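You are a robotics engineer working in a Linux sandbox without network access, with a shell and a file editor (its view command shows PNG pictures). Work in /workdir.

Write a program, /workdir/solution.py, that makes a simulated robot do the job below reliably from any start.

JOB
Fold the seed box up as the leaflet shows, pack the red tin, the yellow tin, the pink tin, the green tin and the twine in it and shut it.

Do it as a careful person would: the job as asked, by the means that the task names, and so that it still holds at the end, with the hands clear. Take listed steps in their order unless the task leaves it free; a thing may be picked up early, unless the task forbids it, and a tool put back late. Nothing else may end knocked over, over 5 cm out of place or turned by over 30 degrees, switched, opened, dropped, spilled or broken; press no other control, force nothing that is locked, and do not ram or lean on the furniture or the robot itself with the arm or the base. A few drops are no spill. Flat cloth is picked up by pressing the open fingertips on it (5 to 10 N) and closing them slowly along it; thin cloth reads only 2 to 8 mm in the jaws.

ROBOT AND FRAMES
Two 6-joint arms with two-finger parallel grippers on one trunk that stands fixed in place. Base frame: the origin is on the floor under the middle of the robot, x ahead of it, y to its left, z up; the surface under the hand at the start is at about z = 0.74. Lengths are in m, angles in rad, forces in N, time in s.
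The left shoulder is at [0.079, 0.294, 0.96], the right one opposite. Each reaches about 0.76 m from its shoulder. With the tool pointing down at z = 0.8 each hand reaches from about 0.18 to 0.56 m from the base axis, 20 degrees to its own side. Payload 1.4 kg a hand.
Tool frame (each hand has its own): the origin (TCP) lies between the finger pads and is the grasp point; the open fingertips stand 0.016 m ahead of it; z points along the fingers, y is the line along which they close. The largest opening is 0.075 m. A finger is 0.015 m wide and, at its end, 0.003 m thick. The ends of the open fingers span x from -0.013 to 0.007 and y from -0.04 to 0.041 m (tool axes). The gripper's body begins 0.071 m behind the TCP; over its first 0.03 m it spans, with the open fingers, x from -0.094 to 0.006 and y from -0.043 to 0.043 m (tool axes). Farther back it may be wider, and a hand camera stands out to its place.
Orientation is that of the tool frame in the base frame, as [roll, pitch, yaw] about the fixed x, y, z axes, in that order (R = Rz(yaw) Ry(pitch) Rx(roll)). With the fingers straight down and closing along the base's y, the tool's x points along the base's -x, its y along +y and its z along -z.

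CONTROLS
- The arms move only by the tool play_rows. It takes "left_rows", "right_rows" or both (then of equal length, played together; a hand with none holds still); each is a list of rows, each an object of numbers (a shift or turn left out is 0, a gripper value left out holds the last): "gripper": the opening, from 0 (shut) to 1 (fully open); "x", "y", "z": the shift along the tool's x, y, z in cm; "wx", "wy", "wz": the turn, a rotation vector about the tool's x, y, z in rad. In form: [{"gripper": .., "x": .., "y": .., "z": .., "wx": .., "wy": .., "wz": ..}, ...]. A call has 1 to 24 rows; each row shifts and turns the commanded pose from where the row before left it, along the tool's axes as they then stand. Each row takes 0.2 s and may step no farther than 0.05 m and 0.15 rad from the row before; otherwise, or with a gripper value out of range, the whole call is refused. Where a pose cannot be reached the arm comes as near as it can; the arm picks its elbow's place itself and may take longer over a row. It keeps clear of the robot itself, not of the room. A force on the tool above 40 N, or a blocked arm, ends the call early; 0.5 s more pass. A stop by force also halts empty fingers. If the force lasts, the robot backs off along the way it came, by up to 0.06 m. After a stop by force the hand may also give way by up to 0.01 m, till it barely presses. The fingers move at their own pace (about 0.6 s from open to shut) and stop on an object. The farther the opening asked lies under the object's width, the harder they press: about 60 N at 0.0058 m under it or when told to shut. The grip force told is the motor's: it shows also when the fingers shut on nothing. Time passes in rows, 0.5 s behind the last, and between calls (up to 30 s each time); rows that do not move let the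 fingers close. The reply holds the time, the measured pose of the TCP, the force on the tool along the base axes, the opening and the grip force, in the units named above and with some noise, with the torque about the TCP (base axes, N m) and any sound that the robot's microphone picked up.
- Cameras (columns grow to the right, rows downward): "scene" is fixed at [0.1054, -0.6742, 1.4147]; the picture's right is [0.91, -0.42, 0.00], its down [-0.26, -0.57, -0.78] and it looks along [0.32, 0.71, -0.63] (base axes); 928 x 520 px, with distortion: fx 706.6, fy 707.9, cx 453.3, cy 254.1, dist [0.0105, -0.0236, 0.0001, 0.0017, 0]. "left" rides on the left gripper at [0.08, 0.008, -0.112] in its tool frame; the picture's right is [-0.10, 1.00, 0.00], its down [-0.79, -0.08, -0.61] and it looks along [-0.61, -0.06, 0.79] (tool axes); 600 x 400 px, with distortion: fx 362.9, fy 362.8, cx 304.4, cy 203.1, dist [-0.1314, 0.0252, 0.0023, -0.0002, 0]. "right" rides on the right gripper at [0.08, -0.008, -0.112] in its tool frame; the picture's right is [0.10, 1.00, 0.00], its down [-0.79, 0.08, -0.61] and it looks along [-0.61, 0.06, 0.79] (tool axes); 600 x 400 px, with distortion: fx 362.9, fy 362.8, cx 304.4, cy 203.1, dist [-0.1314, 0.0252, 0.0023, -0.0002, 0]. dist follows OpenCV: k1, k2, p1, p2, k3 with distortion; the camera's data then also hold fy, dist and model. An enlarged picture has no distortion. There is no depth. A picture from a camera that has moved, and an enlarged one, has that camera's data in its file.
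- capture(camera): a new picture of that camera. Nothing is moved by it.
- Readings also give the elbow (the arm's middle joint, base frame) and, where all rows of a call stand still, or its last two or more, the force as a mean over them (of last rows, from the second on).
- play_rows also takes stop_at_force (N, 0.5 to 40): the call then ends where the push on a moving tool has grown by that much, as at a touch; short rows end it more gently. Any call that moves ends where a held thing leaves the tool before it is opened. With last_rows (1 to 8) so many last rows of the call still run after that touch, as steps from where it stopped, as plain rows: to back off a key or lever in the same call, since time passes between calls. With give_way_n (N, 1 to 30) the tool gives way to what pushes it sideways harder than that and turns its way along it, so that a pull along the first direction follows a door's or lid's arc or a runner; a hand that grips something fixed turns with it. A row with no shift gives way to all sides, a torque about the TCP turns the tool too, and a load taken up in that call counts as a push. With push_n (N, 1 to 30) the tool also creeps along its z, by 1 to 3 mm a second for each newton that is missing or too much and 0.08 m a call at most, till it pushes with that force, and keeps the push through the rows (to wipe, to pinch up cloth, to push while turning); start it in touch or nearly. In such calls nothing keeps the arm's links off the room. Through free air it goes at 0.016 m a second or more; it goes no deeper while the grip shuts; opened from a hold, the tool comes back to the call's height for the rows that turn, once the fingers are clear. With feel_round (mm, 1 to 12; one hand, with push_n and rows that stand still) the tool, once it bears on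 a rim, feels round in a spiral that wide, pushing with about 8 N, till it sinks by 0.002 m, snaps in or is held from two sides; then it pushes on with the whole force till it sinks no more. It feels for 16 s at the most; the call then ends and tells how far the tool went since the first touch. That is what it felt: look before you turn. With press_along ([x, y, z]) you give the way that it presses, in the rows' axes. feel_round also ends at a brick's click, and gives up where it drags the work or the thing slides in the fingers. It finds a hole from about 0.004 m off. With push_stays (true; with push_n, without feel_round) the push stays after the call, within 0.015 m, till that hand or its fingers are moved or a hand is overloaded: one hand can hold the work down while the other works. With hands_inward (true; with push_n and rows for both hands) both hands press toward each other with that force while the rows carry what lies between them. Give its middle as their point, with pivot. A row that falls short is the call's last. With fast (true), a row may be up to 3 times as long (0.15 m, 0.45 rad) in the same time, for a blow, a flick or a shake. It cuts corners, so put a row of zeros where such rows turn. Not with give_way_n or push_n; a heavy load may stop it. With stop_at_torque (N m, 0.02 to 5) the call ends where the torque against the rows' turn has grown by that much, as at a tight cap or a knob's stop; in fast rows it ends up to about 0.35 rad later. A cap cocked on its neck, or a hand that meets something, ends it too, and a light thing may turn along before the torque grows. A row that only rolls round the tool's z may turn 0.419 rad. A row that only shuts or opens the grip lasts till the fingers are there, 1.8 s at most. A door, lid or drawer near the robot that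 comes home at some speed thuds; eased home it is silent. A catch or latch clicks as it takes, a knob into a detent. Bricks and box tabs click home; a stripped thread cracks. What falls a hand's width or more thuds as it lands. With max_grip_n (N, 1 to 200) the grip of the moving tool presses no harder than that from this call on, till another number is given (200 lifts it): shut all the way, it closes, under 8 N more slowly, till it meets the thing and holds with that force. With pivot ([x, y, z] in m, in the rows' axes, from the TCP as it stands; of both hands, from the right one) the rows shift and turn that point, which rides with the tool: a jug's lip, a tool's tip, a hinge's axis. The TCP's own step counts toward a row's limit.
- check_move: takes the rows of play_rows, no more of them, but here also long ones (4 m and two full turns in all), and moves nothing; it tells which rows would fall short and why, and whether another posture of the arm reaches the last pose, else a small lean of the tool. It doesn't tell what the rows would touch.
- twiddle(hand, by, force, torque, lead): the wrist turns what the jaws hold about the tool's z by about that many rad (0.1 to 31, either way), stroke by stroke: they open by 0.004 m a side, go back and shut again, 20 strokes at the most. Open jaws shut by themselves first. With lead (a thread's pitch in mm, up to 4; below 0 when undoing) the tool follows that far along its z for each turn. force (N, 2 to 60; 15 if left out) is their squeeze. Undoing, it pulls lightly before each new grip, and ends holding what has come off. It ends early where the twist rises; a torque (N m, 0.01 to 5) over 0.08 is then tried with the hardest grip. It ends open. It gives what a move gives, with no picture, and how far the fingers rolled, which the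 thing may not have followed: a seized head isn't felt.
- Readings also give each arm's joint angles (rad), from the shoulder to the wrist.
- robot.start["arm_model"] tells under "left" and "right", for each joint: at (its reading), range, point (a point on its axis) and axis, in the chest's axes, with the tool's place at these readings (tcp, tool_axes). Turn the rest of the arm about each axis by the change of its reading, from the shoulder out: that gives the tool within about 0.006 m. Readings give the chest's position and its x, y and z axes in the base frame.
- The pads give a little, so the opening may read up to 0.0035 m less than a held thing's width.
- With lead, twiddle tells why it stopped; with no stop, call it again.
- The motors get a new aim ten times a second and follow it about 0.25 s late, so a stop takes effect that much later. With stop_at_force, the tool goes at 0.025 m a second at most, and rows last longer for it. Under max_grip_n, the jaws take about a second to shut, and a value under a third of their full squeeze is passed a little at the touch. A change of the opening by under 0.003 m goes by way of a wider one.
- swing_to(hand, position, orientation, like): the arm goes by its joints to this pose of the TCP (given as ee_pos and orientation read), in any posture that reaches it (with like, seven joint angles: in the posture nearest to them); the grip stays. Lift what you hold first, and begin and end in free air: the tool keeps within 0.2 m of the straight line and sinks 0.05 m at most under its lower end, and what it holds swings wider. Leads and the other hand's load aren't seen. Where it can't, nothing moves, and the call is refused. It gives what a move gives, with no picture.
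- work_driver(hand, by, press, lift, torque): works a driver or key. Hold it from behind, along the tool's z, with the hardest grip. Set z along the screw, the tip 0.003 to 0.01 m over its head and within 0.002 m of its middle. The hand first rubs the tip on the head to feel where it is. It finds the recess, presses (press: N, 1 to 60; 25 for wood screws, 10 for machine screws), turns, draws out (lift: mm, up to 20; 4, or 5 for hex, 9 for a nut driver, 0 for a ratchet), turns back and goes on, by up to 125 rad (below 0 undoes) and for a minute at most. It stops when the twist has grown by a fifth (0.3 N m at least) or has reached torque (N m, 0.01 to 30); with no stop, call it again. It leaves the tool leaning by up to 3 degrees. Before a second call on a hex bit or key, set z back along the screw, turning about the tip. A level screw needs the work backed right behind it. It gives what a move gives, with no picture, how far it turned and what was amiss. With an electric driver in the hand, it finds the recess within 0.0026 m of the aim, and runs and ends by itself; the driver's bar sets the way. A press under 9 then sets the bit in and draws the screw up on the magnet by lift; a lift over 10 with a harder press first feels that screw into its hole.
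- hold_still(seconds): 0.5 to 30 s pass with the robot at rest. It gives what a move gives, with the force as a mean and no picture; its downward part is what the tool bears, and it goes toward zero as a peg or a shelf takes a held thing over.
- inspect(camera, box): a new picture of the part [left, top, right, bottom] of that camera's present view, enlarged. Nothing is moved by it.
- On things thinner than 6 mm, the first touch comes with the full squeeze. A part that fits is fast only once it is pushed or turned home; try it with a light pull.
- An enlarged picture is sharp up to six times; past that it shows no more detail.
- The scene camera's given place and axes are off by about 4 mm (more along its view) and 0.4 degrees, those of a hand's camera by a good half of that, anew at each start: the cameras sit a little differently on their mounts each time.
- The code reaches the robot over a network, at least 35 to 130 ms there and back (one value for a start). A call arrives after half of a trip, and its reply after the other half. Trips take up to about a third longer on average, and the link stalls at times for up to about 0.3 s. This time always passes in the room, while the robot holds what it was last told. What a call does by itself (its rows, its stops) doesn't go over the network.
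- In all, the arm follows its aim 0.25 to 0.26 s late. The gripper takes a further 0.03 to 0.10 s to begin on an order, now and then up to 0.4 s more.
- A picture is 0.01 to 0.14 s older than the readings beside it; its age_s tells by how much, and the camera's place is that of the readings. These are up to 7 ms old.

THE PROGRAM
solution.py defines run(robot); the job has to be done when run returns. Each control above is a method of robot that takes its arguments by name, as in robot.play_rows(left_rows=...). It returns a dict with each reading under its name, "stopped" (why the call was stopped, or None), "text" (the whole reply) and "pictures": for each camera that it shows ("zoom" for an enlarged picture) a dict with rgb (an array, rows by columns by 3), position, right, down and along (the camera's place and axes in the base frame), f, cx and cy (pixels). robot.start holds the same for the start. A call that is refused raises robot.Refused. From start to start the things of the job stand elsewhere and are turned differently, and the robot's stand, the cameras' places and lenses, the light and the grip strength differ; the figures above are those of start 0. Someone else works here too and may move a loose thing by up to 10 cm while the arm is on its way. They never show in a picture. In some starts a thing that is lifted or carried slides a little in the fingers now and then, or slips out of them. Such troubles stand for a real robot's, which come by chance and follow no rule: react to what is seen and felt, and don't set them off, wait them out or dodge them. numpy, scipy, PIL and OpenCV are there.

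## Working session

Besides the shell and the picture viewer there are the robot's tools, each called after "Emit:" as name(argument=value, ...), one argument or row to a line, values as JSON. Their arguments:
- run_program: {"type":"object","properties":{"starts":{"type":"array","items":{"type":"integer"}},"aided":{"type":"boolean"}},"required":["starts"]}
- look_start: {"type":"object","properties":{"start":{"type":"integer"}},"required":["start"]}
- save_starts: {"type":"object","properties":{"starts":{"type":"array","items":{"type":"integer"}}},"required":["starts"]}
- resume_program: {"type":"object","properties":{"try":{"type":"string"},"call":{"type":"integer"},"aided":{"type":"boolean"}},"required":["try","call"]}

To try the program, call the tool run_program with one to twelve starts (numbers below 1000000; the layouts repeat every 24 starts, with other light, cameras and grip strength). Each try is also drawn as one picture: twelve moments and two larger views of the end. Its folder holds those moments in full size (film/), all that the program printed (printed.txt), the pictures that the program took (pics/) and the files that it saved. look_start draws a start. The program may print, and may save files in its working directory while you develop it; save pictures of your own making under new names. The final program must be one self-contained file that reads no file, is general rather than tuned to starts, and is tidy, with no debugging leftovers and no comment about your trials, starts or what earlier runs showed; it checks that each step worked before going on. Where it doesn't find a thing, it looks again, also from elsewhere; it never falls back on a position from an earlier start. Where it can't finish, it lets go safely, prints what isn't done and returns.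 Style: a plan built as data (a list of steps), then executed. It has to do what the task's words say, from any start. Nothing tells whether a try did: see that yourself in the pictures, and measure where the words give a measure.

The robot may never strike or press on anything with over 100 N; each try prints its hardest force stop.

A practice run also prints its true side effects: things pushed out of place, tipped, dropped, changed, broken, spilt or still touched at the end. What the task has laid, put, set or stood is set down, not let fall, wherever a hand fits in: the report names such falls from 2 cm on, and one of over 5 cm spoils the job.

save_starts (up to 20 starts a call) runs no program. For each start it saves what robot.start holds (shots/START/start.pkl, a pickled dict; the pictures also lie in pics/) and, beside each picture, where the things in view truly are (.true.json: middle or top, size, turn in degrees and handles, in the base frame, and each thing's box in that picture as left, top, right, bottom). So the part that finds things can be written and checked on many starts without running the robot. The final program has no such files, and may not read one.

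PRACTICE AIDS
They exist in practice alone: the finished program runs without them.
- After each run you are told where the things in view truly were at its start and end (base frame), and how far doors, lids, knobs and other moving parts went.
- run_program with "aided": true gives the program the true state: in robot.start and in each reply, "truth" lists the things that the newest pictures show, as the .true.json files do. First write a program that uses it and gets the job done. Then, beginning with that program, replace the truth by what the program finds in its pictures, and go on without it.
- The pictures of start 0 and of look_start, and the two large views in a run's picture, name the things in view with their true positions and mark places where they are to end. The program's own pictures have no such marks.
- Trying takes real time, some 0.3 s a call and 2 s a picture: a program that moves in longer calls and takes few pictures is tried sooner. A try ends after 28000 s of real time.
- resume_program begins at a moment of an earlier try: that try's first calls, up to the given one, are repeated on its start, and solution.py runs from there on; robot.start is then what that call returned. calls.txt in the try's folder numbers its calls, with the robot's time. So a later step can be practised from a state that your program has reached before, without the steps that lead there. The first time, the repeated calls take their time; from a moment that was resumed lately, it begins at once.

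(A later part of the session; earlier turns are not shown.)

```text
truly, at the end (base frame, m): seed box middle [0.373, 0.13, 0.741], turned 174.0 degrees; pink tin middle [0.321, 0.156, 0.753], turned -123.0 degrees; red sock middle [0.264, -0.469, 0.767]; dark wooden tray middle [0.328, -0.465, 0.76], turned -90.0 degrees; red sock middle [0.397, -0.465, 0.765]; hand towel middle [0.34, -0.266, 0.76]; seed box right front ear middle [0.314, 0.21, 0.767], turned to 89.6 degrees (shut 90.0, open 0.0); seed box wall top middle [0.381, 0.203, 0.793], turned to 87.3 degrees (shut 90.0, open 0.0); green t-shirt middle [0.56, 0.44, 0.779]; seed box front wall middle [0.381, 0.206, 0.767], turned to 89.4 degrees (shut 90.0, open 0.0); seed box inner wall middle [0.38, 0.199, 0.768], turned to 92.0 degrees (shut 90.0, open 0.0); seed box lid flap middle [0.38, 0.194, 0.768], turned to 86.1 degrees (shut 90.0, open 0.0); folded grey t-shirt middle [0.623, -0.435, 0.771], turned -89.0 degrees; seed box right side middle [0.276, 0.14, 0.767], turned to 89.5 degrees (shut 90.0, open 0.0); seed box right lid wing middle [0.285, 0.135, 0.772], turned to 101.7 degrees (shut 90.0, open 0.0); folded blue t-shirt middle [0.633, -0.431, 0.75], turned -91.0 degrees
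truly, parts that move: seed box left lid wing turns from 90 (shut) to 0 (open) degrees: 0 at the start, 0 to 167.9 on the way, 100 at the end; seed box lid turns from 90 (shut) to 0 (open) degrees: 0 at the start, -0.2 to 93.6 on the way, 93.6 at the end; seed box lid flap turns from 90 (shut) to 0 (open) degrees: 0 at the start, 0 to 113.5 on the way, 86.1 at the end; seed box left back ear turns from 90 (shut) to 0 (open) degrees: 0 at the start, -0.9 to 152 on the way, 89.6 at the end; seed box back wall turns from 90 (shut) to 0 (open) degrees: -0 at the start, -2.1 to 90.5 on the way, 87.7 at the end; seed box right side turns from 90 (shut) to 0 (open) degrees: 0 at the start, 0 to 134.9 on the way, 89.5 at the end; seed box right lid wing turns from 90 (shut) to 0 (open) degrees: 0 at the start, 0 to 171.8 on the way, 101.7 at the end; seed box front wall turns from 90 (shut) to 0 (open) degrees: -0 at the start, -0.1 to 93 on the way, 89.4 at the end

start 7: the program ran to its end; ended at 1201 s after 637 calls; force stops 0; side effects: none; picture: runs/062_start7/film.png
truly, at the start (base frame, m): seed box middle [0.295, 0.017, 0.741], turned 156.0 degrees; red tin middle [0.604, -0.138, 0.755], turned 153.0 degrees; seed box inside top [0.294, 0.016, 0.743], turned 156.0 degrees; yellow tin middle [0.601, -0.072, 0.755], turned 170.0 degrees; pink tin middle [0.598, -0.006, 0.755], turned -173.0 degrees; green tin middle [0.595, 0.06, 0.755], turned -156.0 degrees; twine middle [0.592, 0.125, 0.756], turned 93.0 degrees; seed box front wall middle [0.336, 0.111, 0.741], turned to -0.0 degrees (shut 90.0, open 0.0); seed box wall top middle [0.348, 0.137, 0.741], turned to -0.0 degrees (shut 90.0, open 0.0); seed box left back ear middle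 [0.365, -0.125, 0.741], turned to 0.0 degrees (shut 90.0, open 0.0); seed box inner wall middle [0.36, 0.163, 0.741], turned to -0.0 degrees (shut 90.0, open 0.0); seed box left lid wing middle [0.315, -0.213, 0.741], turned to 0.0 degrees (shut 90.0, open 0.0); seed box back wall middle [0.253, -0.076, 0.741], turned to -0.0 degrees (shut 90.0, open 0.0); seed box left side middle [0.407, -0.032, 0.741], turned to -0.0 degrees (shut 90.0, open 0.0); seed box lid middle [0.214, -0.165, 0.741], turned to -0.0 degrees (shut 90.0, open 0.0); seed box left front ear middle [0.448, 0.061, 0.741], turned to -0.0 degrees (shut 90.0, open 0.0)
truly, at the end (base frame, m): seed box middle [0.382, 0.086, 0.741], turned 180.0 degrees; hand towel middle [0.34, -0.367, 0.76]; red sock middle [0.264, -0.569, 0.767]; red sock middle [0.397, -0.565, 0.765]; dark wooden tray middle [0.328, -0.565, 0.76], turned -90.0 degrees; green t-shirt middle [0.562, 0.338, 0.779]; seed box wall top middle [0.382, 0.16, 0.793], turned to 87.5 degrees (shut 90.0, open 0.0); folded grey t-shirt middle [0.623, -0.535, 0.771], turned -89.0 degrees; seed box front wall middle [0.382, 0.163, 0.767], turned to 89.4 degrees (shut 90.0, open 0.0); seed box inner wall middle [0.382, 0.156, 0.768], turned to 91.7 degrees (shut 90.0, open 0.0); folded blue t-shirt middle [0.633, -0.531, 0.75], turned -91.0 degrees
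truly, parts that move: seed box front wall turns from 90 (shut) to 0 (open) degrees: -0 at the start, -4.7 to 93.1 on the way, 89.4 at the end; seed box wall top turns from 90 (shut) to 0 (open) degrees: -0 at the start, -0.3 to 88.2 on the way, 87.5 at the end; seed box left back ear turns from 90 (shut) to 0 (open) degrees: 0 at the start, 0 to 151.5 on the way, 89.6 at the end; seed box inner wall turns from 90 (shut) to 0 (open) degrees: -0 at the start, -0.2 to 124.8 on the way, 91.7 at the end; seed box left lid wing turns from 90 (shut) to 0 (open) degrees: 0 at the start, 0 to 171.4 on the way, 101.8 at the end; seed box back wall turns from 90 (shut) to 0 (open) degrees: -0 at the start, -0.3 to 90.5 on the way, 87.7 at the end; seed box left side turns from 90 (shut) to 0 (open) degrees: -0 at the start, -0 to 129.6 on the way, 89.5 at the end; seed box lid turns from 90 (shut) to 0 (open) degrees: -0 at the start, -0.2 to 93.7 on the way, 93.7 at the end

start 8: the program ran to its end; ended at 1653 s after 879 calls; force stops 0; side effects: none; picture: runs/062_start8/film.png
truly, at the start (base frame, m): seed box middle [0.339, 0.122, 0.741], turned -162.0 degrees; red tin middle [0.652, 0.096, 0.755], turned -32.0 degrees; seed box inside top [0.339, 0.12, 0.743], turned -162.0 degrees; yellow tin middle [0.649, 0.03, 0.755], turned -15.0 degrees; pink tin middle [0.647, -0.036, 0.755], turned 2.0 degrees; green tin middle [0.644, -0.102, 0.755], turned 19.0 degrees; twine middle [0.642, -0.168, 0.756], turned -92.0 degrees; seed box front wall middle [0.306, 0.219, 0.741], turned to -0.0 degrees (shut 90.0, open 0.0); seed box wall top middle [0.297, 0.246, 0.741], turned to -0.0 degrees (shut 90.0, open 0.0); seed box inner wall middle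 [0.288, 0.273, 0.741], turned to -0.0 degrees (shut 90.0, open 0.0); seed box left front ear middle [0.422, 0.258, 0.741], turned to -0.0 degrees (shut 90.0, open 0.0); seed box left side middle [0.455, 0.161, 0.741], turned to 0.0 degrees (shut 90.0, open 0.0); red sock middle [0.314, -0.519, 0.767]; seed box right front ear middle [0.191, 0.18, 0.741], turned to -0.0 degrees (shut 90.0, open 0.0); seed box right side middle [0.223, 0.083, 0.741], turned to -0.0 degrees (shut 90.0, open 0.0); seed box back wall middle [0.371, 0.025, 0.741], turned to -0.0 degrees (shut 90.0, open 0.0)
truly, at the end (base frame, m): seed box middle [0.378, 0.102, 0.741], turned -179.0 degrees; red sock middle [0.314, -0.519, 0.767]; dark wooden tray middle [0.378, -0.515, 0.76], turned -90.0 degrees; hand towel middle [0.39, -0.316, 0.76]; red sock middle [0.447, -0.515, 0.765]; seed box wall top middle [0.376, 0.176, 0.793], turned to 86.4 degrees (shut 90.0, open 0.0); seed box right front ear middle [0.309, 0.174, 0.767], turned to 89.6 degrees (shut 90.0, open 0.0); seed box front wall middle [0.376, 0.179, 0.767], turned to 89.4 degrees (shut 90.0, open 0.0); seed box inner wall middle [0.377, 0.172, 0.768], turned to 92.8 degrees (shut 90.0, open 0.0); seed box lid flap middle [0.377, 0.167, 0.768], turned to 86.0 degrees (shut 90.0, open 0.0); green t-shirt middle [0.61, 0.39, 0.779]; folded grey t-shirt middle [0.673, -0.484, 0.771], turned -89.0 degrees; seed box right side middle [0.281, 0.1, 0.767], turned to 89.5 degrees (shut 90.0, open 0.0); seed box right lid wing middle [0.29, 0.096, 0.772], turned to 101.8 degrees (shut 90.0, open 0.0)
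truly, parts that move: seed box front wall turns from 90 (shut) to 0 (open) degrees: -0 at the start, -0.1 to 93.2 on the way, 89.4 at the end; seed box wall top turns from 90 (shut) to 0 (open) degrees: -0 at the start, -1 to 87.9 on the way, 86.4 at the end; seed box inner wall turns from 90 (shut) to 0 (open) degrees: -0 at the start, -0.6 to 123.5 on the way, 92.8 at the end; seed box left front ear turns from 90 (shut) to 0 (open) degrees: -0 at the start, -1.6 to 152.2 on the way, 90.8 at the end; seed box left side turns from 90 (shut) to 0 (open) degrees: 0 at the start, 0 to 135.1 on the way, 89.5 at the end; seed box right front ear turns from 90 (shut) to 0 (open) degrees: -0 at the start, -0 to 151.8 on the way, 89.6 at the end; seed box right side turns from 90 (shut) to 0 (open) degrees: -0 at the start, -0 to 132.7 on the way, 89.5 at the end; seed box back wall turns from 90 (shut) to 0 (open) degrees: -0 at the start, -1.1 to 90.5 on the way, 87.7 at the end

start 9: the program ran to its end; ended at 473 s after 219 calls; force stops 0; side effects: none; picture: runs/062_start9/film.png
truly, at the start (base frame, m): seed box middle [0.298, 0.263, 0.741], turned 177.0 degrees; red tin middle [0.621, 0.008, 0.755], turned 147.0 degrees; seed box inside top [0.298, 0.261, 0.743], turned 177.0 degrees; yellow tin middle [0.625, 0.074, 0.755], turned 164.0 degrees; pink tin middle [0.629, 0.14, 0.755], turned -179.0 degrees; green tin middle [0.633, 0.205, 0.755], turned -162.0 degrees; twine middle [0.637, 0.271, 0.756], turned 87.0 degrees; red sock middle [0.264, -0.369, 0.767]; dark wooden tray middle [0.328, -0.365, 0.76], turned -90.0 degrees; red sock middle [0.397, -0.365, 0.765]; seed box back wall middle [0.292, 0.161, 0.741], turned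 to -0.0 degrees (shut 90.0, open 0.0); seed box left side middle [0.42, 0.257, 0.741], turned to 0.0 degrees (shut 90.0, open 0.0); seed box front wall middle [0.303, 0.365, 0.741], turned to -0.0 degrees (shut 90.0, open 0.0); seed box left back ear middle [0.414, 0.155, 0.741], turned to 0.0 degrees (shut 90.0, open 0.0); seed box right side middle [0.176, 0.27, 0.741], turned to 0.0 degrees (shut 90.0, open 0.0); seed box wall top middle [0.305, 0.394, 0.741], turned to -0.0 degrees (shut 90.0, open 0.0)
truly, at the end (base frame, m): seed box middle [0.198, 0.215, 0.741], turned -163.0 degrees; red tin middle [0.621, 0.008, 0.755], turned 147.0 degrees; seed box inside top [0.199, 0.214, 0.743], turned -163.0 degrees; yellow tin middle [0.625, 0.074, 0.755], turned 164.0 degrees; pink tin middle [0.629, 0.14, 0.755], turned -179.0 degrees; green tin middle [0.633, 0.205, 0.755], turned -162.0 degrees; twine middle [0.637, 0.271, 0.756], turned 87.0 degrees; seed box left side middle [0.315, 0.25, 0.746], turned to 9.0 degrees (shut 90.0, open 0.0); seed box left back ear middle [0.344, 0.153, 0.745], turned to 0.0 degrees (shut 90.0, open 0.0); seed box left front ear middle [0.285, 0.348, 0.745], turned to -0.0 degrees (shut 90.0, open 0.0); seed box back wall middle [0.228, 0.117, 0.742], turned to 0.1 degrees (shut 90.0, open 0.0); seed box front wall middle [0.169, 0.313, 0.742], turned to 0.1 degrees (shut 90.0, open 0.0); seed box wall top middle [0.161, 0.341, 0.742], turned to -0.0 degrees (shut 90.0, open 0.0); seed box inner wall middle [0.153, 0.368, 0.742], turned to -0.0 degrees (shut 90.0, open 0.0); seed box left lid wing middle [0.363, 0.053, 0.742], turned to 0.0 degrees (shut 90.0, open 0.0); seed box lid middle [0.256, 0.024, 0.742], turned to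 -0.1 degrees (shut 90.0, open 0.0)
truly, parts that move: seed box back wall turns from 90 (shut) to 0 (open) degrees: -0 at the start, -0 to 0.1 on the way, 0.1 at the end; seed box left side turns from 90 (shut) to 0 (open) degrees: 0 at the start, 0 to 25.7 on the way, 9 at the end; seed box front wall turns from 90 (shut) to 0 (open) degrees: -0 at the start, -0 to 0.2 on the way, 0.1 at the end; seed box left back ear turns from 90 (shut) to 0 (open) degrees: 0 at the start, 0 to 0 on the way, 0 at the end; seed box right side turns from 90 (shut) to 0 (open) degrees: 0 at the start, 0 to 0.2 on the way, 0.1 at the end; seed box wall top turns from 90 (shut) to 0 (open) degrees: -0 at the start, -0 to -0 on the way, -0 at the end; seed box lid turns from 90 (shut) to 0 (open) degrees: 0 at the start, -0.1 to 0 on the way, -0.1 at the end; seed box left lid wing turns from 90 (shut) to 0 (open) degrees: 0 at the start, 0 to 0 on the way, 0 at the end

start 10: the program ran to its end; ended at 1248 s after 671 calls; force stops 0; side effects: none; picture: runs/062_start10/film.png
truly, at the start (base frame, m): seed box middle [0.392, 0.126, 0.741], turned 161.0 degrees; red tin middle [0.635, 0.097, 0.755], turned -31.0 degrees; seed box inside top [0.391, 0.125, 0.743], turned 161.0 degrees; yellow tin middle [0.634, 0.031, 0.755], turned -14.0 degrees; pink tin middle [0.633, -0.035, 0.755], turned 3.0 degrees; green tin middle [0.633, -0.101, 0.755], turned 20.0 degrees; twine middle [0.632, -0.167, 0.756], turned -91.0 degrees; seed box lid flap middle [0.296, -0.149, 0.741], turned to 0.0 degrees (shut 90.0, open 0.0); seed box right side middle [0.277, 0.167, 0.741], turned to 0.0 degrees (shut 90.0, open 0.0); seed box lid middle [0.326, -0.062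, 0.741], turned to 0.0 degrees (shut 90.0, open 0.0); seed box right front ear middle [0.311, 0.263, 0.741], turned to -0.0 degrees (shut 90.0, open 0.0); seed box front wall middle [0.426, 0.223, 0.741], turned to -0.0 degrees (shut 90.0, open 0.0); seed box wall top middle [0.435, 0.25, 0.741], turned to -0.0 degrees (shut 90.0, open 0.0); seed box inner wall middle [0.445, 0.277, 0.741], turned to -0.0 degrees (shut 90.0, open 0.0); hand towel middle [0.39, -0.267, 0.76]; seed box left lid wing middle [0.43, -0.102, 0.741], turned to 0.0 degrees (shut 90.0, open 0.0)
truly, at the end (base frame, m): seed box middle [0.39, 0.142, 0.741], turned 179.0 degrees; red sock middle [0.314, -0.469, 0.767]; dark wooden tray middle [0.378, -0.465, 0.76], turned -90.0 degrees; red sock middle [0.447, -0.465, 0.765]; hand towel middle [0.39, -0.266, 0.76]; seed box wall top middle [0.392, 0.216, 0.793], turned to 87.1 degrees (shut 90.0, open 0.0); seed box front wall middle [0.392, 0.219, 0.767], turned to 89.4 degrees (shut 90.0, open 0.0); seed box inner wall middle [0.392, 0.212, 0.768], turned to 92.2 degrees (shut 90.0, open 0.0); seed box lid flap middle [0.391, 0.208, 0.768], turned to 86.2 degrees (shut 90.0, open 0.0); green t-shirt middle [0.61, 0.44, 0.779]; seed box right side middle [0.293, 0.145, 0.767], turned to 89.5 degrees (shut 90.0, open 0.0); seed box right lid wing middle [0.302, 0.14, 0.772], turned to 102.0 degrees (shut 90.0, open 0.0); seed box lid middle [0.39, 0.135, 0.791], turned to 93.5 degrees (shut 90.0, open 0.0); folded grey t-shirt middle [0.673, -0.435, 0.771], turned -89.0 degrees
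truly, parts that move: seed box lid flap turns from 90 (shut) to 0 (open) degrees: 0 at the start, 0 to 111.9 on the way, 86.2 at the end; seed box right side turns from 90 (shut) to 0 (open) degrees: 0 at the start, 0 to 134.4 on the way, 89.5 at the end; seed box lid turns from 90 (shut) to 0 (open) degrees: 0 at the start, -0.3 to 93.5 on the way, 93.5 at the end; seed box right front ear turns from 90 (shut) to 0 (open) degrees: -0 at the start, -0.5 to 151.9 on the way, 89.6 at the end; seed box front wall turns from 90 (shut) to 0 (open) degrees: -0 at the start, -0.1 to 93.2 on the way, 89.4 at the end; seed box wall top turns from 90 (shut) to 0 (open) degrees: -0 at the start, -0.9 to 88.3 on the way, 87.1 at the end; seed box inner wall turns from 90 (shut) to 0 (open) degrees: -0 at the start, -0.5 to 124.1 on the way, 92.2 at the end; seed box left lid wing turns from 90 (shut) to 0 (open) degrees: 0 at the start, 0 to 164.5 on the way, 97.2 at the end

start 11: the program ran to its end; ended at 1441 s after 769 calls; force stops 0; side effects: none; picture: runs/062_start11/film.png
truly, at the start (base frame, m): seed box middle [0.331, 0.062, 0.741], turned 150.0 degrees; red tin middle [0.638, 0.037, 0.755], turned -47.0 degrees; seed box inside top [0.33, 0.06, 0.743], turned 150.0 degrees; yellow tin middle [0.619, -0.026, 0.755], turned -30.0 degrees; pink tin middle [0.6, -0.089, 0.755], turned -13.0 degrees; green tin middle [0.581, -0.152, 0.755], turned 4.0 degrees; twine middle [0.561, -0.215, 0.756], turned -107.0 degrees; seed box left lid wing middle [0.326, -0.169, 0.741], turned to 0.0 degrees (shut 90.0, open 0.0); seed box left back ear middle [0.385, -0.087, 0.741], turned to 0.0 degrees (shut 90.0, open 0.0); seed box lid middle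 [0.231, -0.111, 0.741], turned to -0.0 degrees (shut 90.0, open 0.0); seed box front wall middle [0.382, 0.15, 0.741], turned to -0.0 degrees (shut 90.0, open 0.0); seed box right side middle [0.225, 0.123, 0.741], turned to 0.0 degrees (shut 90.0, open 0.0); seed box back wall middle [0.279, -0.027, 0.741], turned to -0.0 degrees (shut 90.0, open 0.0); seed box right front ear middle [0.276, 0.212, 0.741], turned to -0.0 degrees (shut 90.0, open 0.0); seed box lid flap middle [0.184, -0.191, 0.741], turned to 0.0 degrees (shut 90.0, open 0.0); hand towel middle [0.34, -0.367, 0.76]
truly, at the end (base frame, m): seed box middle [0.371, 0.141, 0.741], turned 180.0 degrees; red tin middle [0.32, 0.108, 0.753], turned -131.0 degrees; seed box inside top [0.371, 0.139, 0.743], turned 180.0 degrees; yellow tin middle [0.431, 0.162, 0.753], turned -14.0 degrees; pink tin middle [0.325, 0.156, 0.753], turned 55.0 degrees; green tin middle [0.427, 0.104, 0.753], turned 41.0 degrees; twine middle [0.372, 0.135, 0.754], turned -103.0 degrees; seed box right front ear middle [0.304, 0.215, 0.767], turned to 89.6 degrees (shut 90.0, open 0.0); seed box right side middle [0.274, 0.142, 0.767], turned to 89.1 degrees (shut 90.0, open 0.0); seed box wall top middle [0.372, 0.214, 0.793], turned to 88.5 degrees (shut 90.0, open 0.0); seed box inner wall middle [0.372, 0.211, 0.768], turned to 90.7 degrees (shut 90.0, open 0.0); seed box front wall middle [0.372, 0.218, 0.767], turned to 89.4 degrees (shut 90.0, open 0.0); seed box right back ear middle [0.302, 0.068, 0.767], turned to 89.0 degrees (shut 90.0, open 0.0); seed box right lid wing middle [0.282, 0.008, 0.851], turned to 102.4 degrees (shut 90.0, open 0.0); seed box back wall middle [0.371, 0.045, 0.759], turned to 42.7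 degrees (shut 90.0, open 0.0); seed box left side middle [0.468, 0.14, 0.767], turned to 89.1 degrees (shut 90.0, open 0.0)
truly, parts that move: seed box left lid wing turns from 90 (shut) to 0 (open) degrees: 0 at the start, 0 to 172 on the way, 102.4 at the end; seed box left back ear turns from 90 (shut) to 0 (open) degrees: 0 at the start, -1.8 to 152 on the way, 89.2 at the end; seed box lid turns from 90 (shut) to 0 (open) degrees: -0 at the start, -0.2 to 30.4 on the way, 18.8 at the end; seed box front wall turns from 90 (shut) to 0 (open) degrees: -0 at the start, -1.2 to 92 on the way, 89.4 at the end; seed box right side turns from 90 (shut) to 0 (open) degrees: 0 at the start, 0 to 136.6 on the way, 89.1 at the end; seed box back wall turns from 90 (shut) to 0 (open) degrees: -0 at the start, -1 to 90.9 on the way, 42.7 at the end; seed box right front ear turns from 90 (shut) to 0 (open) degrees: -0 at the start, -4.1 to 152 on the way, 89.6 at the end; seed box lid flap turns from 90 (shut) to 0 (open) degrees: 0 at the start, 0 to 112.2 on the way, 63.2 at the end
```

```bash
cd /workdir; W=170 dev/sm 062 0 1 2 3 4 5 6 7 8 9 10 11
```

```text
## 0: 0:103 
   (1) [<1731 in side>, <1653 in raise_panel>, <1482 in look>] the box has shifted | 

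   (1) [<1731 in side>, <1655 in raise_panel>] the far side does not stay up | 
1:402 2:33 3:82 4:55 5:46 6:47 7:47 8:99 9:65 
   (10) [<1876 in wing>, <1648 in raise_panel>, <1577 in lift_edge>] right  (row 4: the arm would meet the robot's body; short by 0.006 m and 0.0 rad) | 
10:150 11:27 12:82 13:124 14:32 15:28 16:37 17:29 18:29 19:98 DONE
## 1: 0:101 1:77 2:28 3:78 4:48 5:44 6:46 7:45 
   (8) [<1769 in front>, <1635 in get_at>, <1565 in pin>] stopped in row 8 (right hand): the arm was blocked (hand on something outside) | 
8:160 9:89 10:81 11:2 12:89 13:164 14:33 15:28 16:28 17:77 18:28 19:101 DONE
## 2: 0:102 1:75 2:27 3:81 4:49 5:45 6:48 7:48 8:105 9:61 
   (10) [<1876 in wing>, <1648 in raise_panel>, <1585 in lift_edge>] stopped in row 1 (right hand): the force on the tool passed its limit at 40 N (the readings are from 
10:207 11:26 
   (12) [<1876 in wing>, <1655 in raise_panel>] the far wing does not stay up | 
12:435 13:115 14:34 15:28 16:29 17:37 18:30 
   (19) [<2039 in shut>, <2057 in swing_lid>, <1482 in look>] the box has shifted | 

   (19) [<2039 in shut>, <2057 in swing_lid>, <1482 in look>] the box has shifted | 

   (19) [<2040 in shut>, <2086 in tuck_flap>] the flap does not go in | box 398 222 -5 lid=22 flap=75 back=86 red [334 185 753] yellow [453 233 753] pink [345 233 753] gr

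   (19) [<1679 in recover>, <640 in go>, <469 in travel>] stopped in row 2 (left hand): the held thing left the tool | box 398 223 -6 lid=27 flap=71 back=81

   (19) [<2040 in shut>, <2086 in tuck_flap>] the flap does not go in | box 419 300 -10 lid=30 flap=83 back=78 yellow [474 299 753] pink [363 308 753] green [468 250 753]
GIVEN UP
## 3: 0:103 
   (1) [<1731 in side>, <1653 in raise_panel>, <1482 in look>] the box has shifted | 
1:173 2:23 
   (3) [<1731 in side>, <1639 in raise_panel>, <1629 in get_at>] the hands cannot get at the box where it lies | 

   (3) [<1731 in side>, <1639 in raise_panel>, <1629 in get_at>] the hands cannot get at the box where it lies | 
3:133 4:48 5:42 6:47 7:44 
   (8) [<1778 in front>] the front wall does not lift | 
8:204 9:59 10:84 11:1 12:76 13:111 14:32 15:26 16:30 17:36 18:24 19:100 DONE
## 4: 0:101 1:72 2:2 3:74 4:45 5:42 6:44 7:48 
   (8) [<1793 in front>, <1482 in look>, <1220 in look>] the box has shifted | 

   (8) [<1793 in front>, <1482 in look>, <1220 in look>] the box has shifted | 
8:270 9:62 10:75 11:29 12:70 13:108 14:31 15:25 16:26 17:27 18:26 
   (19) [<2039 in shut>, <2057 in swing_lid>, <1482 in look>] the box has shifted | 

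   (19) [<2039 in shut>, <2057 in swing_lid>, <1482 in look>] the box has shifted | 

   (19) [<2029 in shut>, <1544 in arrange>] the hands cannot get at the box where it lies | 

   (19) [<2029 in shut>, <1544 in arrange>] the hands cannot get at the box where it lies | 

   (19) [<2029 in shut>, <1544 in arrange>] the hands cannot get at the box where it lies | 
GIVEN UP
## 5: 0:98 1:75 2:32 3:77 4:48 5:41 6:47 7:43 8:70 9:58 10:88 11:26 
   (12) [<1876 in wing>, <1648 in raise_panel>, <1577 in lift_edge>] stopped in row 2 (right hand): the force on the tool passed its limit at 40 N (the readings are from 
12:126 13:122 14:31 15:26 16:37 17:27 18:26 19:101 DONE
## 6: 0:101 1:73 2:27 3:80 4:50 5:45 6:44 7:42 8:95 9:61 10:84 11:2 12:94 13:123 14:33 15:34 16:31 17:36 18:27 19:98 DONE
## 7: 0:101 1:74 2:28 3:84 4:46 5:45 6:48 7:42 8:94 9:61 10:86 11:22 12:75 13:125 14:33 15:28 16:35 17:29 18:26 19:111 DONE
## 8: 0:100 1:135 2:24 3:78 4:45 5:46 6:46 7:43 8:146 9:57 10:79 11:25 12:204 
   (13) [<1905 in flap>] the flap does not stay up | 
13:325 14:33 15:35 16:35 17:58 18:30 19:102 DONE
## 9: 0:106 
   (1) [<1731 in side>, <1653 in raise_panel>, <1482 in look>] the box has shifted | 

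   (1) [<1731 in side>, <1653 in raise_panel>, <1482 in look>] the box has shifted | 

   (1) [<1731 in side>, <1653 in raise_panel>, <1482 in look>] the box has shifted | 

   (1) [<1731 in side>, <1639 in raise_panel>, <1629 in get_at>] the hands cannot get at the box where it lies | 

   (1) [<1731 in side>, <1639 in raise_panel>, <1629 in get_at>] the hands cannot get at the box where it lies | 

   (1) [<1731 in side>, <1639 in raise_panel>, <1629 in get_at>] the hands cannot get at the box where it lies | 
GIVEN UP
## 10: 0:101 1:76 2:27 3:75 4:46 5:43 6:44 7:46 8:90 9:64 10:79 11:25 12:89 13:167 
   (14) [<2022 in pack>, <1984 in carry>] the red tin has shifted | 
14:45 15:36 16:28 17:29 18:26 19:106 DONE
## 11: 0:98 1:75 2:28 3:104 4:45 5:44 6:48 7:43 
   (8) [<1778 in front>] the front wall does not lift | 
8:265 9:58 10:85 11:25 12:82 13:132 14:32 15:34 16:28 17:26 
   (18) [<2022 in pack>, <1984 in carry>] the twine has shifted | 
18:42 
   (19) [<2039 in shut>, <2057 in swing_lid>, <1482 in look>] the box has shifted | 

   (19) [<2035 in shut>, <642 in go>] no free way for the arms | 

   (19) [<2035 in shut>, <642 in go>] no free way for the arms | 

   (19) [<2035 in shut>, <642 in go>] no free way for the arms | 

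   (19) [<2035 in shut>, <642 in go>] no free way for the arms | 
GIVEN UP
```

```bash
cd /workdir; F="== 19" N=26 A=1 dev/lg 062 4 11 2 6 | grep -v "view"
```

```text
## 4
== 19 lid over and flap tucked in
look v112 err -1 -2 -0 top:84/89 inner:95/90 | 
[1196] L -3 78 61 e -3 2 1 w0.0/42 n 1 -1 -1 | 
[1200] L 1 75 54 e 1 2 1 w0.0/42 n 0 -4 -13 | FFE=91 NFE=91
[1204] R 1 -114 170 e 1 -5 -3 w0.0/43 n 0 1 -0 | lid=47
[1206] R 0 -125 131 e 0 -2 -4 w30.4/0 n 0 1 -0 | lid=44
[1207] R 2 -128 94 e 2 -2 -3 w49.6/0 n 0 2 -1 | lid=42 back=38
[1209] R -1 -126 59 e -1 -4 -7 w51.2/0 n 0 4 -2 | lid=35 back=37
[1210] R 0 -107 64 e 0 -1 -4 w56.4/0 n 0 3 -1 | back=53 lid=37
[1211] R 0 -87 71 e 0 1 -1 w56.4/0 n 0 3 -1 | box 366 240 2 back=71 lid=34
[1212] R 1 -71 72 e 1 3 -1 w56.4/0 n 0 2 -1 | back=84
[1212] R 1 -64 72 e 1 0 -5 w56.7/0 n 0 2 -1 | back=89
[1213] R 0 -60 69 e 0 -5 -9 w56.7/0 n 0 4 -3 | back=90 FBE=90 lid=40 NBE=90
[1214] R 0 -60 67 e 0 -13 -8 w56.7/0 n 0 7 -7 | 
[1215] R 1 -60 67 e 1 -14 -9 w56.7/0 n 0 7 -7 | 
[1219] L 2 19 177 e 2 10 2 w59.8/0 n -1 -2 -1 | box 365 254 3 flap=96 lid=15 red [304 274 753] yellow [414 278 753] pink [423 225 753] green [313 218 753] twine [365 251 754]
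look v115 err 3 -26 -1 back:93/60 lid:9/24 flap:57/62 top:85/89 | box 355 288 6 back=60 lid=24 FBE=89 NBE=89 flap=62 top=89 red [293 305 753] yellow [403 314 753] pink [415 262 753] green [305 248 753
TROUBLE [<2039 in shut>, <2057 in swing_lid>, <1482 in look>] the box has shifted | 
## 11
== 19 lid over and flap tucked in
look v119 err 2 -1 0 | 
[1314] L -3 77 56 e -3 1 -4 w0.0/44 n 0 1 2 | 
[1318] L -1 73 51 e -1 0 -2 w0.0/44 n 0 -3 -11 | 
[1323] R -2 -113 168 e -2 -4 -4 w0.0/40 n 0 1 1 | lid=30
[1325] R 0 -123 131 e 0 0 -4 w29.9/0 n 0 0 1 | lid=25
[1326] R -1 -125 91 e -1 1 -6 w49.8/0 n 0 0 1 | lid=22 back=51
[1328] R -2 -123 54 e -2 0 -13 w52.6/0 n 0 0 1 | lid=16 back=45
[1329] R -3 -106 59 e -3 0 -10 w56.2/0 n 0 1 1 | back=60
[1330] R -2 -87 65 e -2 2 -7 w56.2/0 n 0 1 2 | back=78
[1331] R -2 -72 67 e -2 1 -6 w56.2/0 n 0 2 1 | box 379 89 2 back=90 lid=17
[1332] R -2 -70 65 e -2 -6 -12 w56.2/0 n 0 4 -1 | lid=24
[1333] R -2 -67 65 e -2 -13 -14 w56.0/0 n 0 7 -3 | front=90 FFE=91 FBE=92 NBE=92 NFE=91 lid=30
[1334] R -2 -64 62 e -2 -17 -13 w56.1/0 n 0 9 -6 | FBE=97 NBE=97
[1334] R -2 -64 62 e -2 -18 -15 w56.1/0 n 0 8 -6 | FBE=99 NBE=99
[1338] L -1 10 178 e -1 1 3 w59.2/0 n 0 0 -1 | box 373 133 2 back=67 lid=21 FBE=89 NBE=89 red [323  99 753] yellow [431 157 753] pink [326 147 753] green [430  99 753] twine [373 128 754]
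look v122 err 2 -30 3 back:90/62 lid:86/16 flap:42/63 | box 372 139 0 back=62 lid=16 NFE=90 red [321 106 753] yellow [431 161 753] pink [325 154 753] green [428 103 753] twine [372 133 754]
TROUBLE [<2039 in shut>, <2057 in swing_lid>, <1482 in look>] the box has shifted | 
look v124 err -1 -31 -0 back:92/43 | box 371 141 0 front=89 FFE=90 back=43
## 2
== 19 lid over and flap tucked in
look v128 err -0 0 -0 inner:103/92 NFE:93/90 | 
[1601] L -4 78 63 e -4 2 3 w0.2/46 n 2 -3 -3 | 
[1605] L 1 74 51 e 1 1 -2 w0.2/46 n 0 -3 -11 | front=90 NFE=91
[1610] R 0 -116 171 e 0 -8 -1 w0.0/46 n 0 3 -1 | lid=36
[1612] R 0 -128 136 e 0 -4 1 w29.9/0 n 0 4 -2 | lid=31 back=50
[1613] R -1 -128 95 e -1 -2 -3 w49.5/0 n 0 3 -1 | lid=28 back=47
[1615] R -1 -126 62 e -1 -4 -4 w51.5/0 n 0 4 -2 | lid=24 back=44
[1616] R -2 -108 67 e -2 -3 -2 w56.4/0 n 0 5 -2 | back=59
[1617] R -1 -89 73 e -1 0 1 w56.4/0 n 0 4 -1 | back=75
[1618] R -1 -73 74 e -1 0 1 w56.4/0 n 0 4 -2 | back=88
[1619] R -1 -68 72 e -1 -4 -4 w56.3/0 n 0 5 -2 | back=90 lid=27 FBE=90
[1620] R -1 -64 71 e -1 -10 -7 w56.3/0 n 0 7 -4 | lid=36
[1621] R -1 -63 69 e -1 -16 -6 w56.5/0 n 1 10 -8 | FBE=92 NBE=92 lid=40
[1622] R -1 -63 68 e -1 -18 -8 w56.5/0 n 1 9 -7 | FBE=93 NBE=93
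[1625] L 8 10 170 e 8 1 -5 w59.2/0 n -1 0 2 | box 383 117 1 back=86 flap=90 lid=4 FBE=89 NBE=90 red [324  81 753] yellow [438 134 753] pink [332 127 753] green [439  88 753] twine [383 112 754]
look v131 err 1 -9 1 back:85/75 flap:79/63 lid:5/12 | box 383 127 0 back=75 flap=63 lid=12 red [324  92 753] yellow [438 143 753] pink [332 137 753] green [439  96 753] twine [383 121 754]
TROUBLE [<2039 in shut>, <2057 in swing_lid>, <1482 in look>] the box has shifted | 
look v133 err 0 0 -1 | box 385 135 0 lid=16 back=43 red [325 100 753] yellow [439 150 753] pink [333 145 753] green [440 104 753] twine [384 128 754]
## 6
== 19 lid over and flap tucked in
look v95 err -1 0 0 | 
[1102] L -2 76 59 e -2 0 -1 w0.0/43 n 0 0 1 | 
[1106] L 5 77 50 e 5 4 -3 w0.0/43 n -1 -4 -11 | 
[1111] R 0 -116 168 e 0 -7 -4 w0.0/41 n 0 2 -0 | lid=54
[1113] R 0 -128 134 e 0 -4 -1 w30.4/0 n 0 3 -2 | lid=53
[1114] R -2 -130 91 e -2 -5 -6 w50.3/0 n 0 3 -1 | lid=51 back=32
[1116] R -4 -128 57 e -4 -6 -10 w51.8/0 n 0 4 -1 | lid=45
[1117] R -4 -111 63 e -4 -5 -6 w55.8/0 n 0 5 -1 | back=50
[1118] R -4 -90 71 e -4 -1 -1 w55.8/0 n 1 5 -1 | back=68 lid=42
[1119] R -4 -73 71 e -4 0 -1 w55.7/0 n 1 3 -1 | back=82 lid=41
[1120] R -4 -66 71 e -4 -2 -6 w55.7/0 n 0 3 -2 | back=88 NBE=90
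[1120] R -4 -62 69 e -4 -7 -10 w55.7/0 n 0 5 -3 | back=90 lid=46
[1121] R -4 -59 63 e -4 -12 -13 w55.8/0 n 0 6 -5 | 
[1122] R -4 -58 63 e -4 -13 -14 w55.8/0 n 0 5 -5 | 
[1126] L 2 8 175 e 2 -1 0 w59.5/0 n 0 0 -0 | lid=61
look v97 err 3 -2 -0 | box 372 129 -6
[1136] R -6 -83 35 e -6 -5 -2 w34.0/1 n 1 3 -6 | lid=60
[1137] L -1 21 115 e -1 0 -1 w59.5/0 n 0 0 1 | 
[1139] L 0 23 102 e 0 -1 -1 w59.5/0 n 0 0 -1 | lid=62
[1140] R -4 -80 39 e -4 -2 -4 w34.2/0 n 0 1 1 | 
[1141] L -1 26 99 e -1 1 -3 w53.3/0 n 0 0 0 | lid=64
```

```bash
cd /workdir; for s in 0 3 5 7 8; do echo "# $s"; F="== 19" N=60 A=1 dev/lg 062 $s | grep "^\[" | sed -n '8,15p' | sed 's/ w[0-9.]*\/[0-9]*//; s/^\[[0-9]*\] //' | cut -c1-90; done; F="== 19" N=60 A=1 dev/lg 062 5 | grep "^\[" | sed -n '16,50p' | sed 's/^\[[0-9]*\] //' | cut -c1-90
```

```text
# 0
R -2 -89 74 e -2 -1 2 n 0 5 -2 | back=69 lid=37 FBE=88
R -2 -72 75 e -2 1 2 n 0 4 -2 | back=82
R -1 -65 73 e -1 -1 -3 n 0 3 -2 | back=88 FBE=90
R -1 -59 71 e -1 -5 -7 n 0 4 -3 | back=90 lid=44
R -1 -55 65 e -1 -8 -10 n 0 4 -5 | 
R -1 -55 65 e -1 -10 -12 n 0 3 -5 | 
L -2 11 174 e -2 1 -1 n 0 0 1 | box 383 144 -1 lid=58
R -2 -81 37 e -2 -3 -1 n 0 2 -6 | box 384 145 -1 lid=56
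# 3
R -2 -88 71 e -2 1 -1 n 0 3 -1 | back=76
R -3 -73 72 e -3 0 -1 n 0 4 -1 | back=88
R -3 -68 70 e -3 -4 -6 n 0 5 -2 | back=90 FBE=90 lid=29
R -3 -65 69 e -3 -10 -10 n 1 7 -3 | NBE=91 lid=38
R -3 -61 66 e -3 -14 -10 n 1 8 -6 | FBE=91
R -2 -61 64 e -2 -15 -12 n 1 8 -6 | FFE=91 NFE=91
L 1 9 174 e 1 0 -1 n 0 0 1 | box 374 45 1 lid=43 red [315   6 753] yellow [429  63 753] pi
R -2 -82 41 e -2 -4 -3 n 0 3 -5 | box 373 49 1 lid=38 FBE=90 red [315  10 753] yellow [428
# 5
R -3 -84 72 e -3 5 -0 n 0 1 0 | back=77 lid=29
R -2 -68 71 e -2 5 -1 n 0 1 0 | back=89
R -3 -65 70 e -3 -1 -7 n 0 3 -1 | back=90 lid=34
R -3 -61 68 e -3 -6 -11 n 0 4 -2 | FBE=91 NBE=91 lid=44
R -3 -57 61 e -3 -10 -14 n 0 4 -4 | 
R -2 -56 61 e -2 -11 -15 n 0 4 -4 | 
L 2 5 173 e 2 -5 -3 n 0 1 1 | box 376 93 0 lid=60 red [318 114 753] yellow [431 113 753] p
R -2 -78 37 e -2 0 -1 n 0 1 -5 | box 376 98 1 lid=54 red [318 119 753] yellow [431 118 753
# 7
R -3 -88 69 e -3 0 -2 n 0 3 -0 | back=71 lid=36
R -3 -73 70 e -3 0 -2 n 0 4 -1 | back=82
R -4 -67 69 e -4 -3 -7 n 0 4 -1 | back=88
R -4 -62 68 e -4 -8 -11 n 0 5 -2 | back=90 NBE=90 FBE=90 lid=40
R -4 -59 64 e -4 -12 -12 n 1 7 -5 | lid=52
R -3 -59 64 e -3 -14 -13 n 1 6 -5 | 
L 0 9 176 e -1 0 1 n 0 0 -1 | box 382 84 0 lid=48 red [434 100 753] pink [436  54 753] twi
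R -3 -82 37 e -3 -4 -3 n 0 2 -5 | box 382 86 0 lid=45 green [328  57 753]
# 8
R -1 -88 69 e -1 0 -3 n 0 3 -0 | back=73
R -1 -71 71 e -1 2 -2 n 0 2 -0 | back=87
R -1 -67 70 e -1 -3 -7 n 0 4 -1 | back=90 lid=22 NBE=90
R -1 -63 68 e -1 -9 -10 n 0 6 -3 | lid=32
R -1 -58 63 e -1 -11 -12 n 0 6 -5 | lid=48
R -1 -58 63 e -1 -13 -13 n 0 6 -5 | 
L -26 7 177 e -1 -2 1 n 0 0 -1 | box 379 97 1 lid=44 red [434 110 753] yellow [321 121 753
R -1 -84 35 e -1 -6 -7 n 0 2 -4 | box 379 108 1 back=88 lid=30 red [433 121 753] yellow [3
L -1 23 114 e -1 3 -4 w59.6/0 n 0 0 2 | lid=56
L 0 24 104 e 0 0 2 w59.6/0 n 0 0 -3 | lid=61
R -2 -76 40 e -2 2 -3 w33.0/0 n 0 -1 2 | 
L 0 28 102 e 0 3 -0 w53.7/0 n 0 -1 -2 | flap=65 lid=63
R -2 -76 40 e -2 2 -3 w33.0/0 n 0 -1 2 | 
L -1 29 98 e -1 4 -2 w48.7/0 n 0 -2 -2 | flap=76 lid=66
R 0 -74 43 e 0 4 -0 w33.0/0 n 0 0 1 | 
L -2 31 95 e -2 4 -4 w43.1/1 n 0 -2 -2 | box 376 97 1 flap=87 back=88 lid=70 FBE=90 NBE=90
R 0 -74 43 e 0 4 0 w33.1/1 n 0 0 1 | 
L -3 33 94 e -3 6 -3 w38.0/1 n 1 -4 -3 | flap=97 lid=71
R 0 -74 43 e 0 4 -0 w33.0/1 n 0 1 1 | 
L -3 35 85 e -3 5 -5 w38.0/1 n 0 -4 -2 | lid=76
R 0 -74 43 e 0 4 -0 w33.0/0 n 0 1 1 | 
L -3 37 76 e -3 4 -4 w39.5/0 n 0 -3 -2 | lid=80
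R 0 -74 43 e 0 4 -0 w33.0/0 n 0 1 1 | 
L -3 37 76 e -3 4 -4 w39.5/1 n 0 -3 -2 | 
R 0 -74 43 e 0 4 -0 w33.0/1 n 0 1 1 | 
L -4 37 69 e -4 2 -1 w39.5/0 n 0 0 -2 | box 376 100 1 flap=92 back=87 lid=84
R 0 -74 43 e 0 4 -0 w32.8/0 n 0 -1 1 | 
L -5 39 58 e -5 3 -2 w35.3/0 n 0 0 -3 | flap=90 lid=89
L -5 40 50 e -5 4 -3 w35.3/0 n 0 0 -5 | flap=86 lid=93
L -5 40 49 e -5 4 -3 w35.3/1 n 0 0 -8 | 
```

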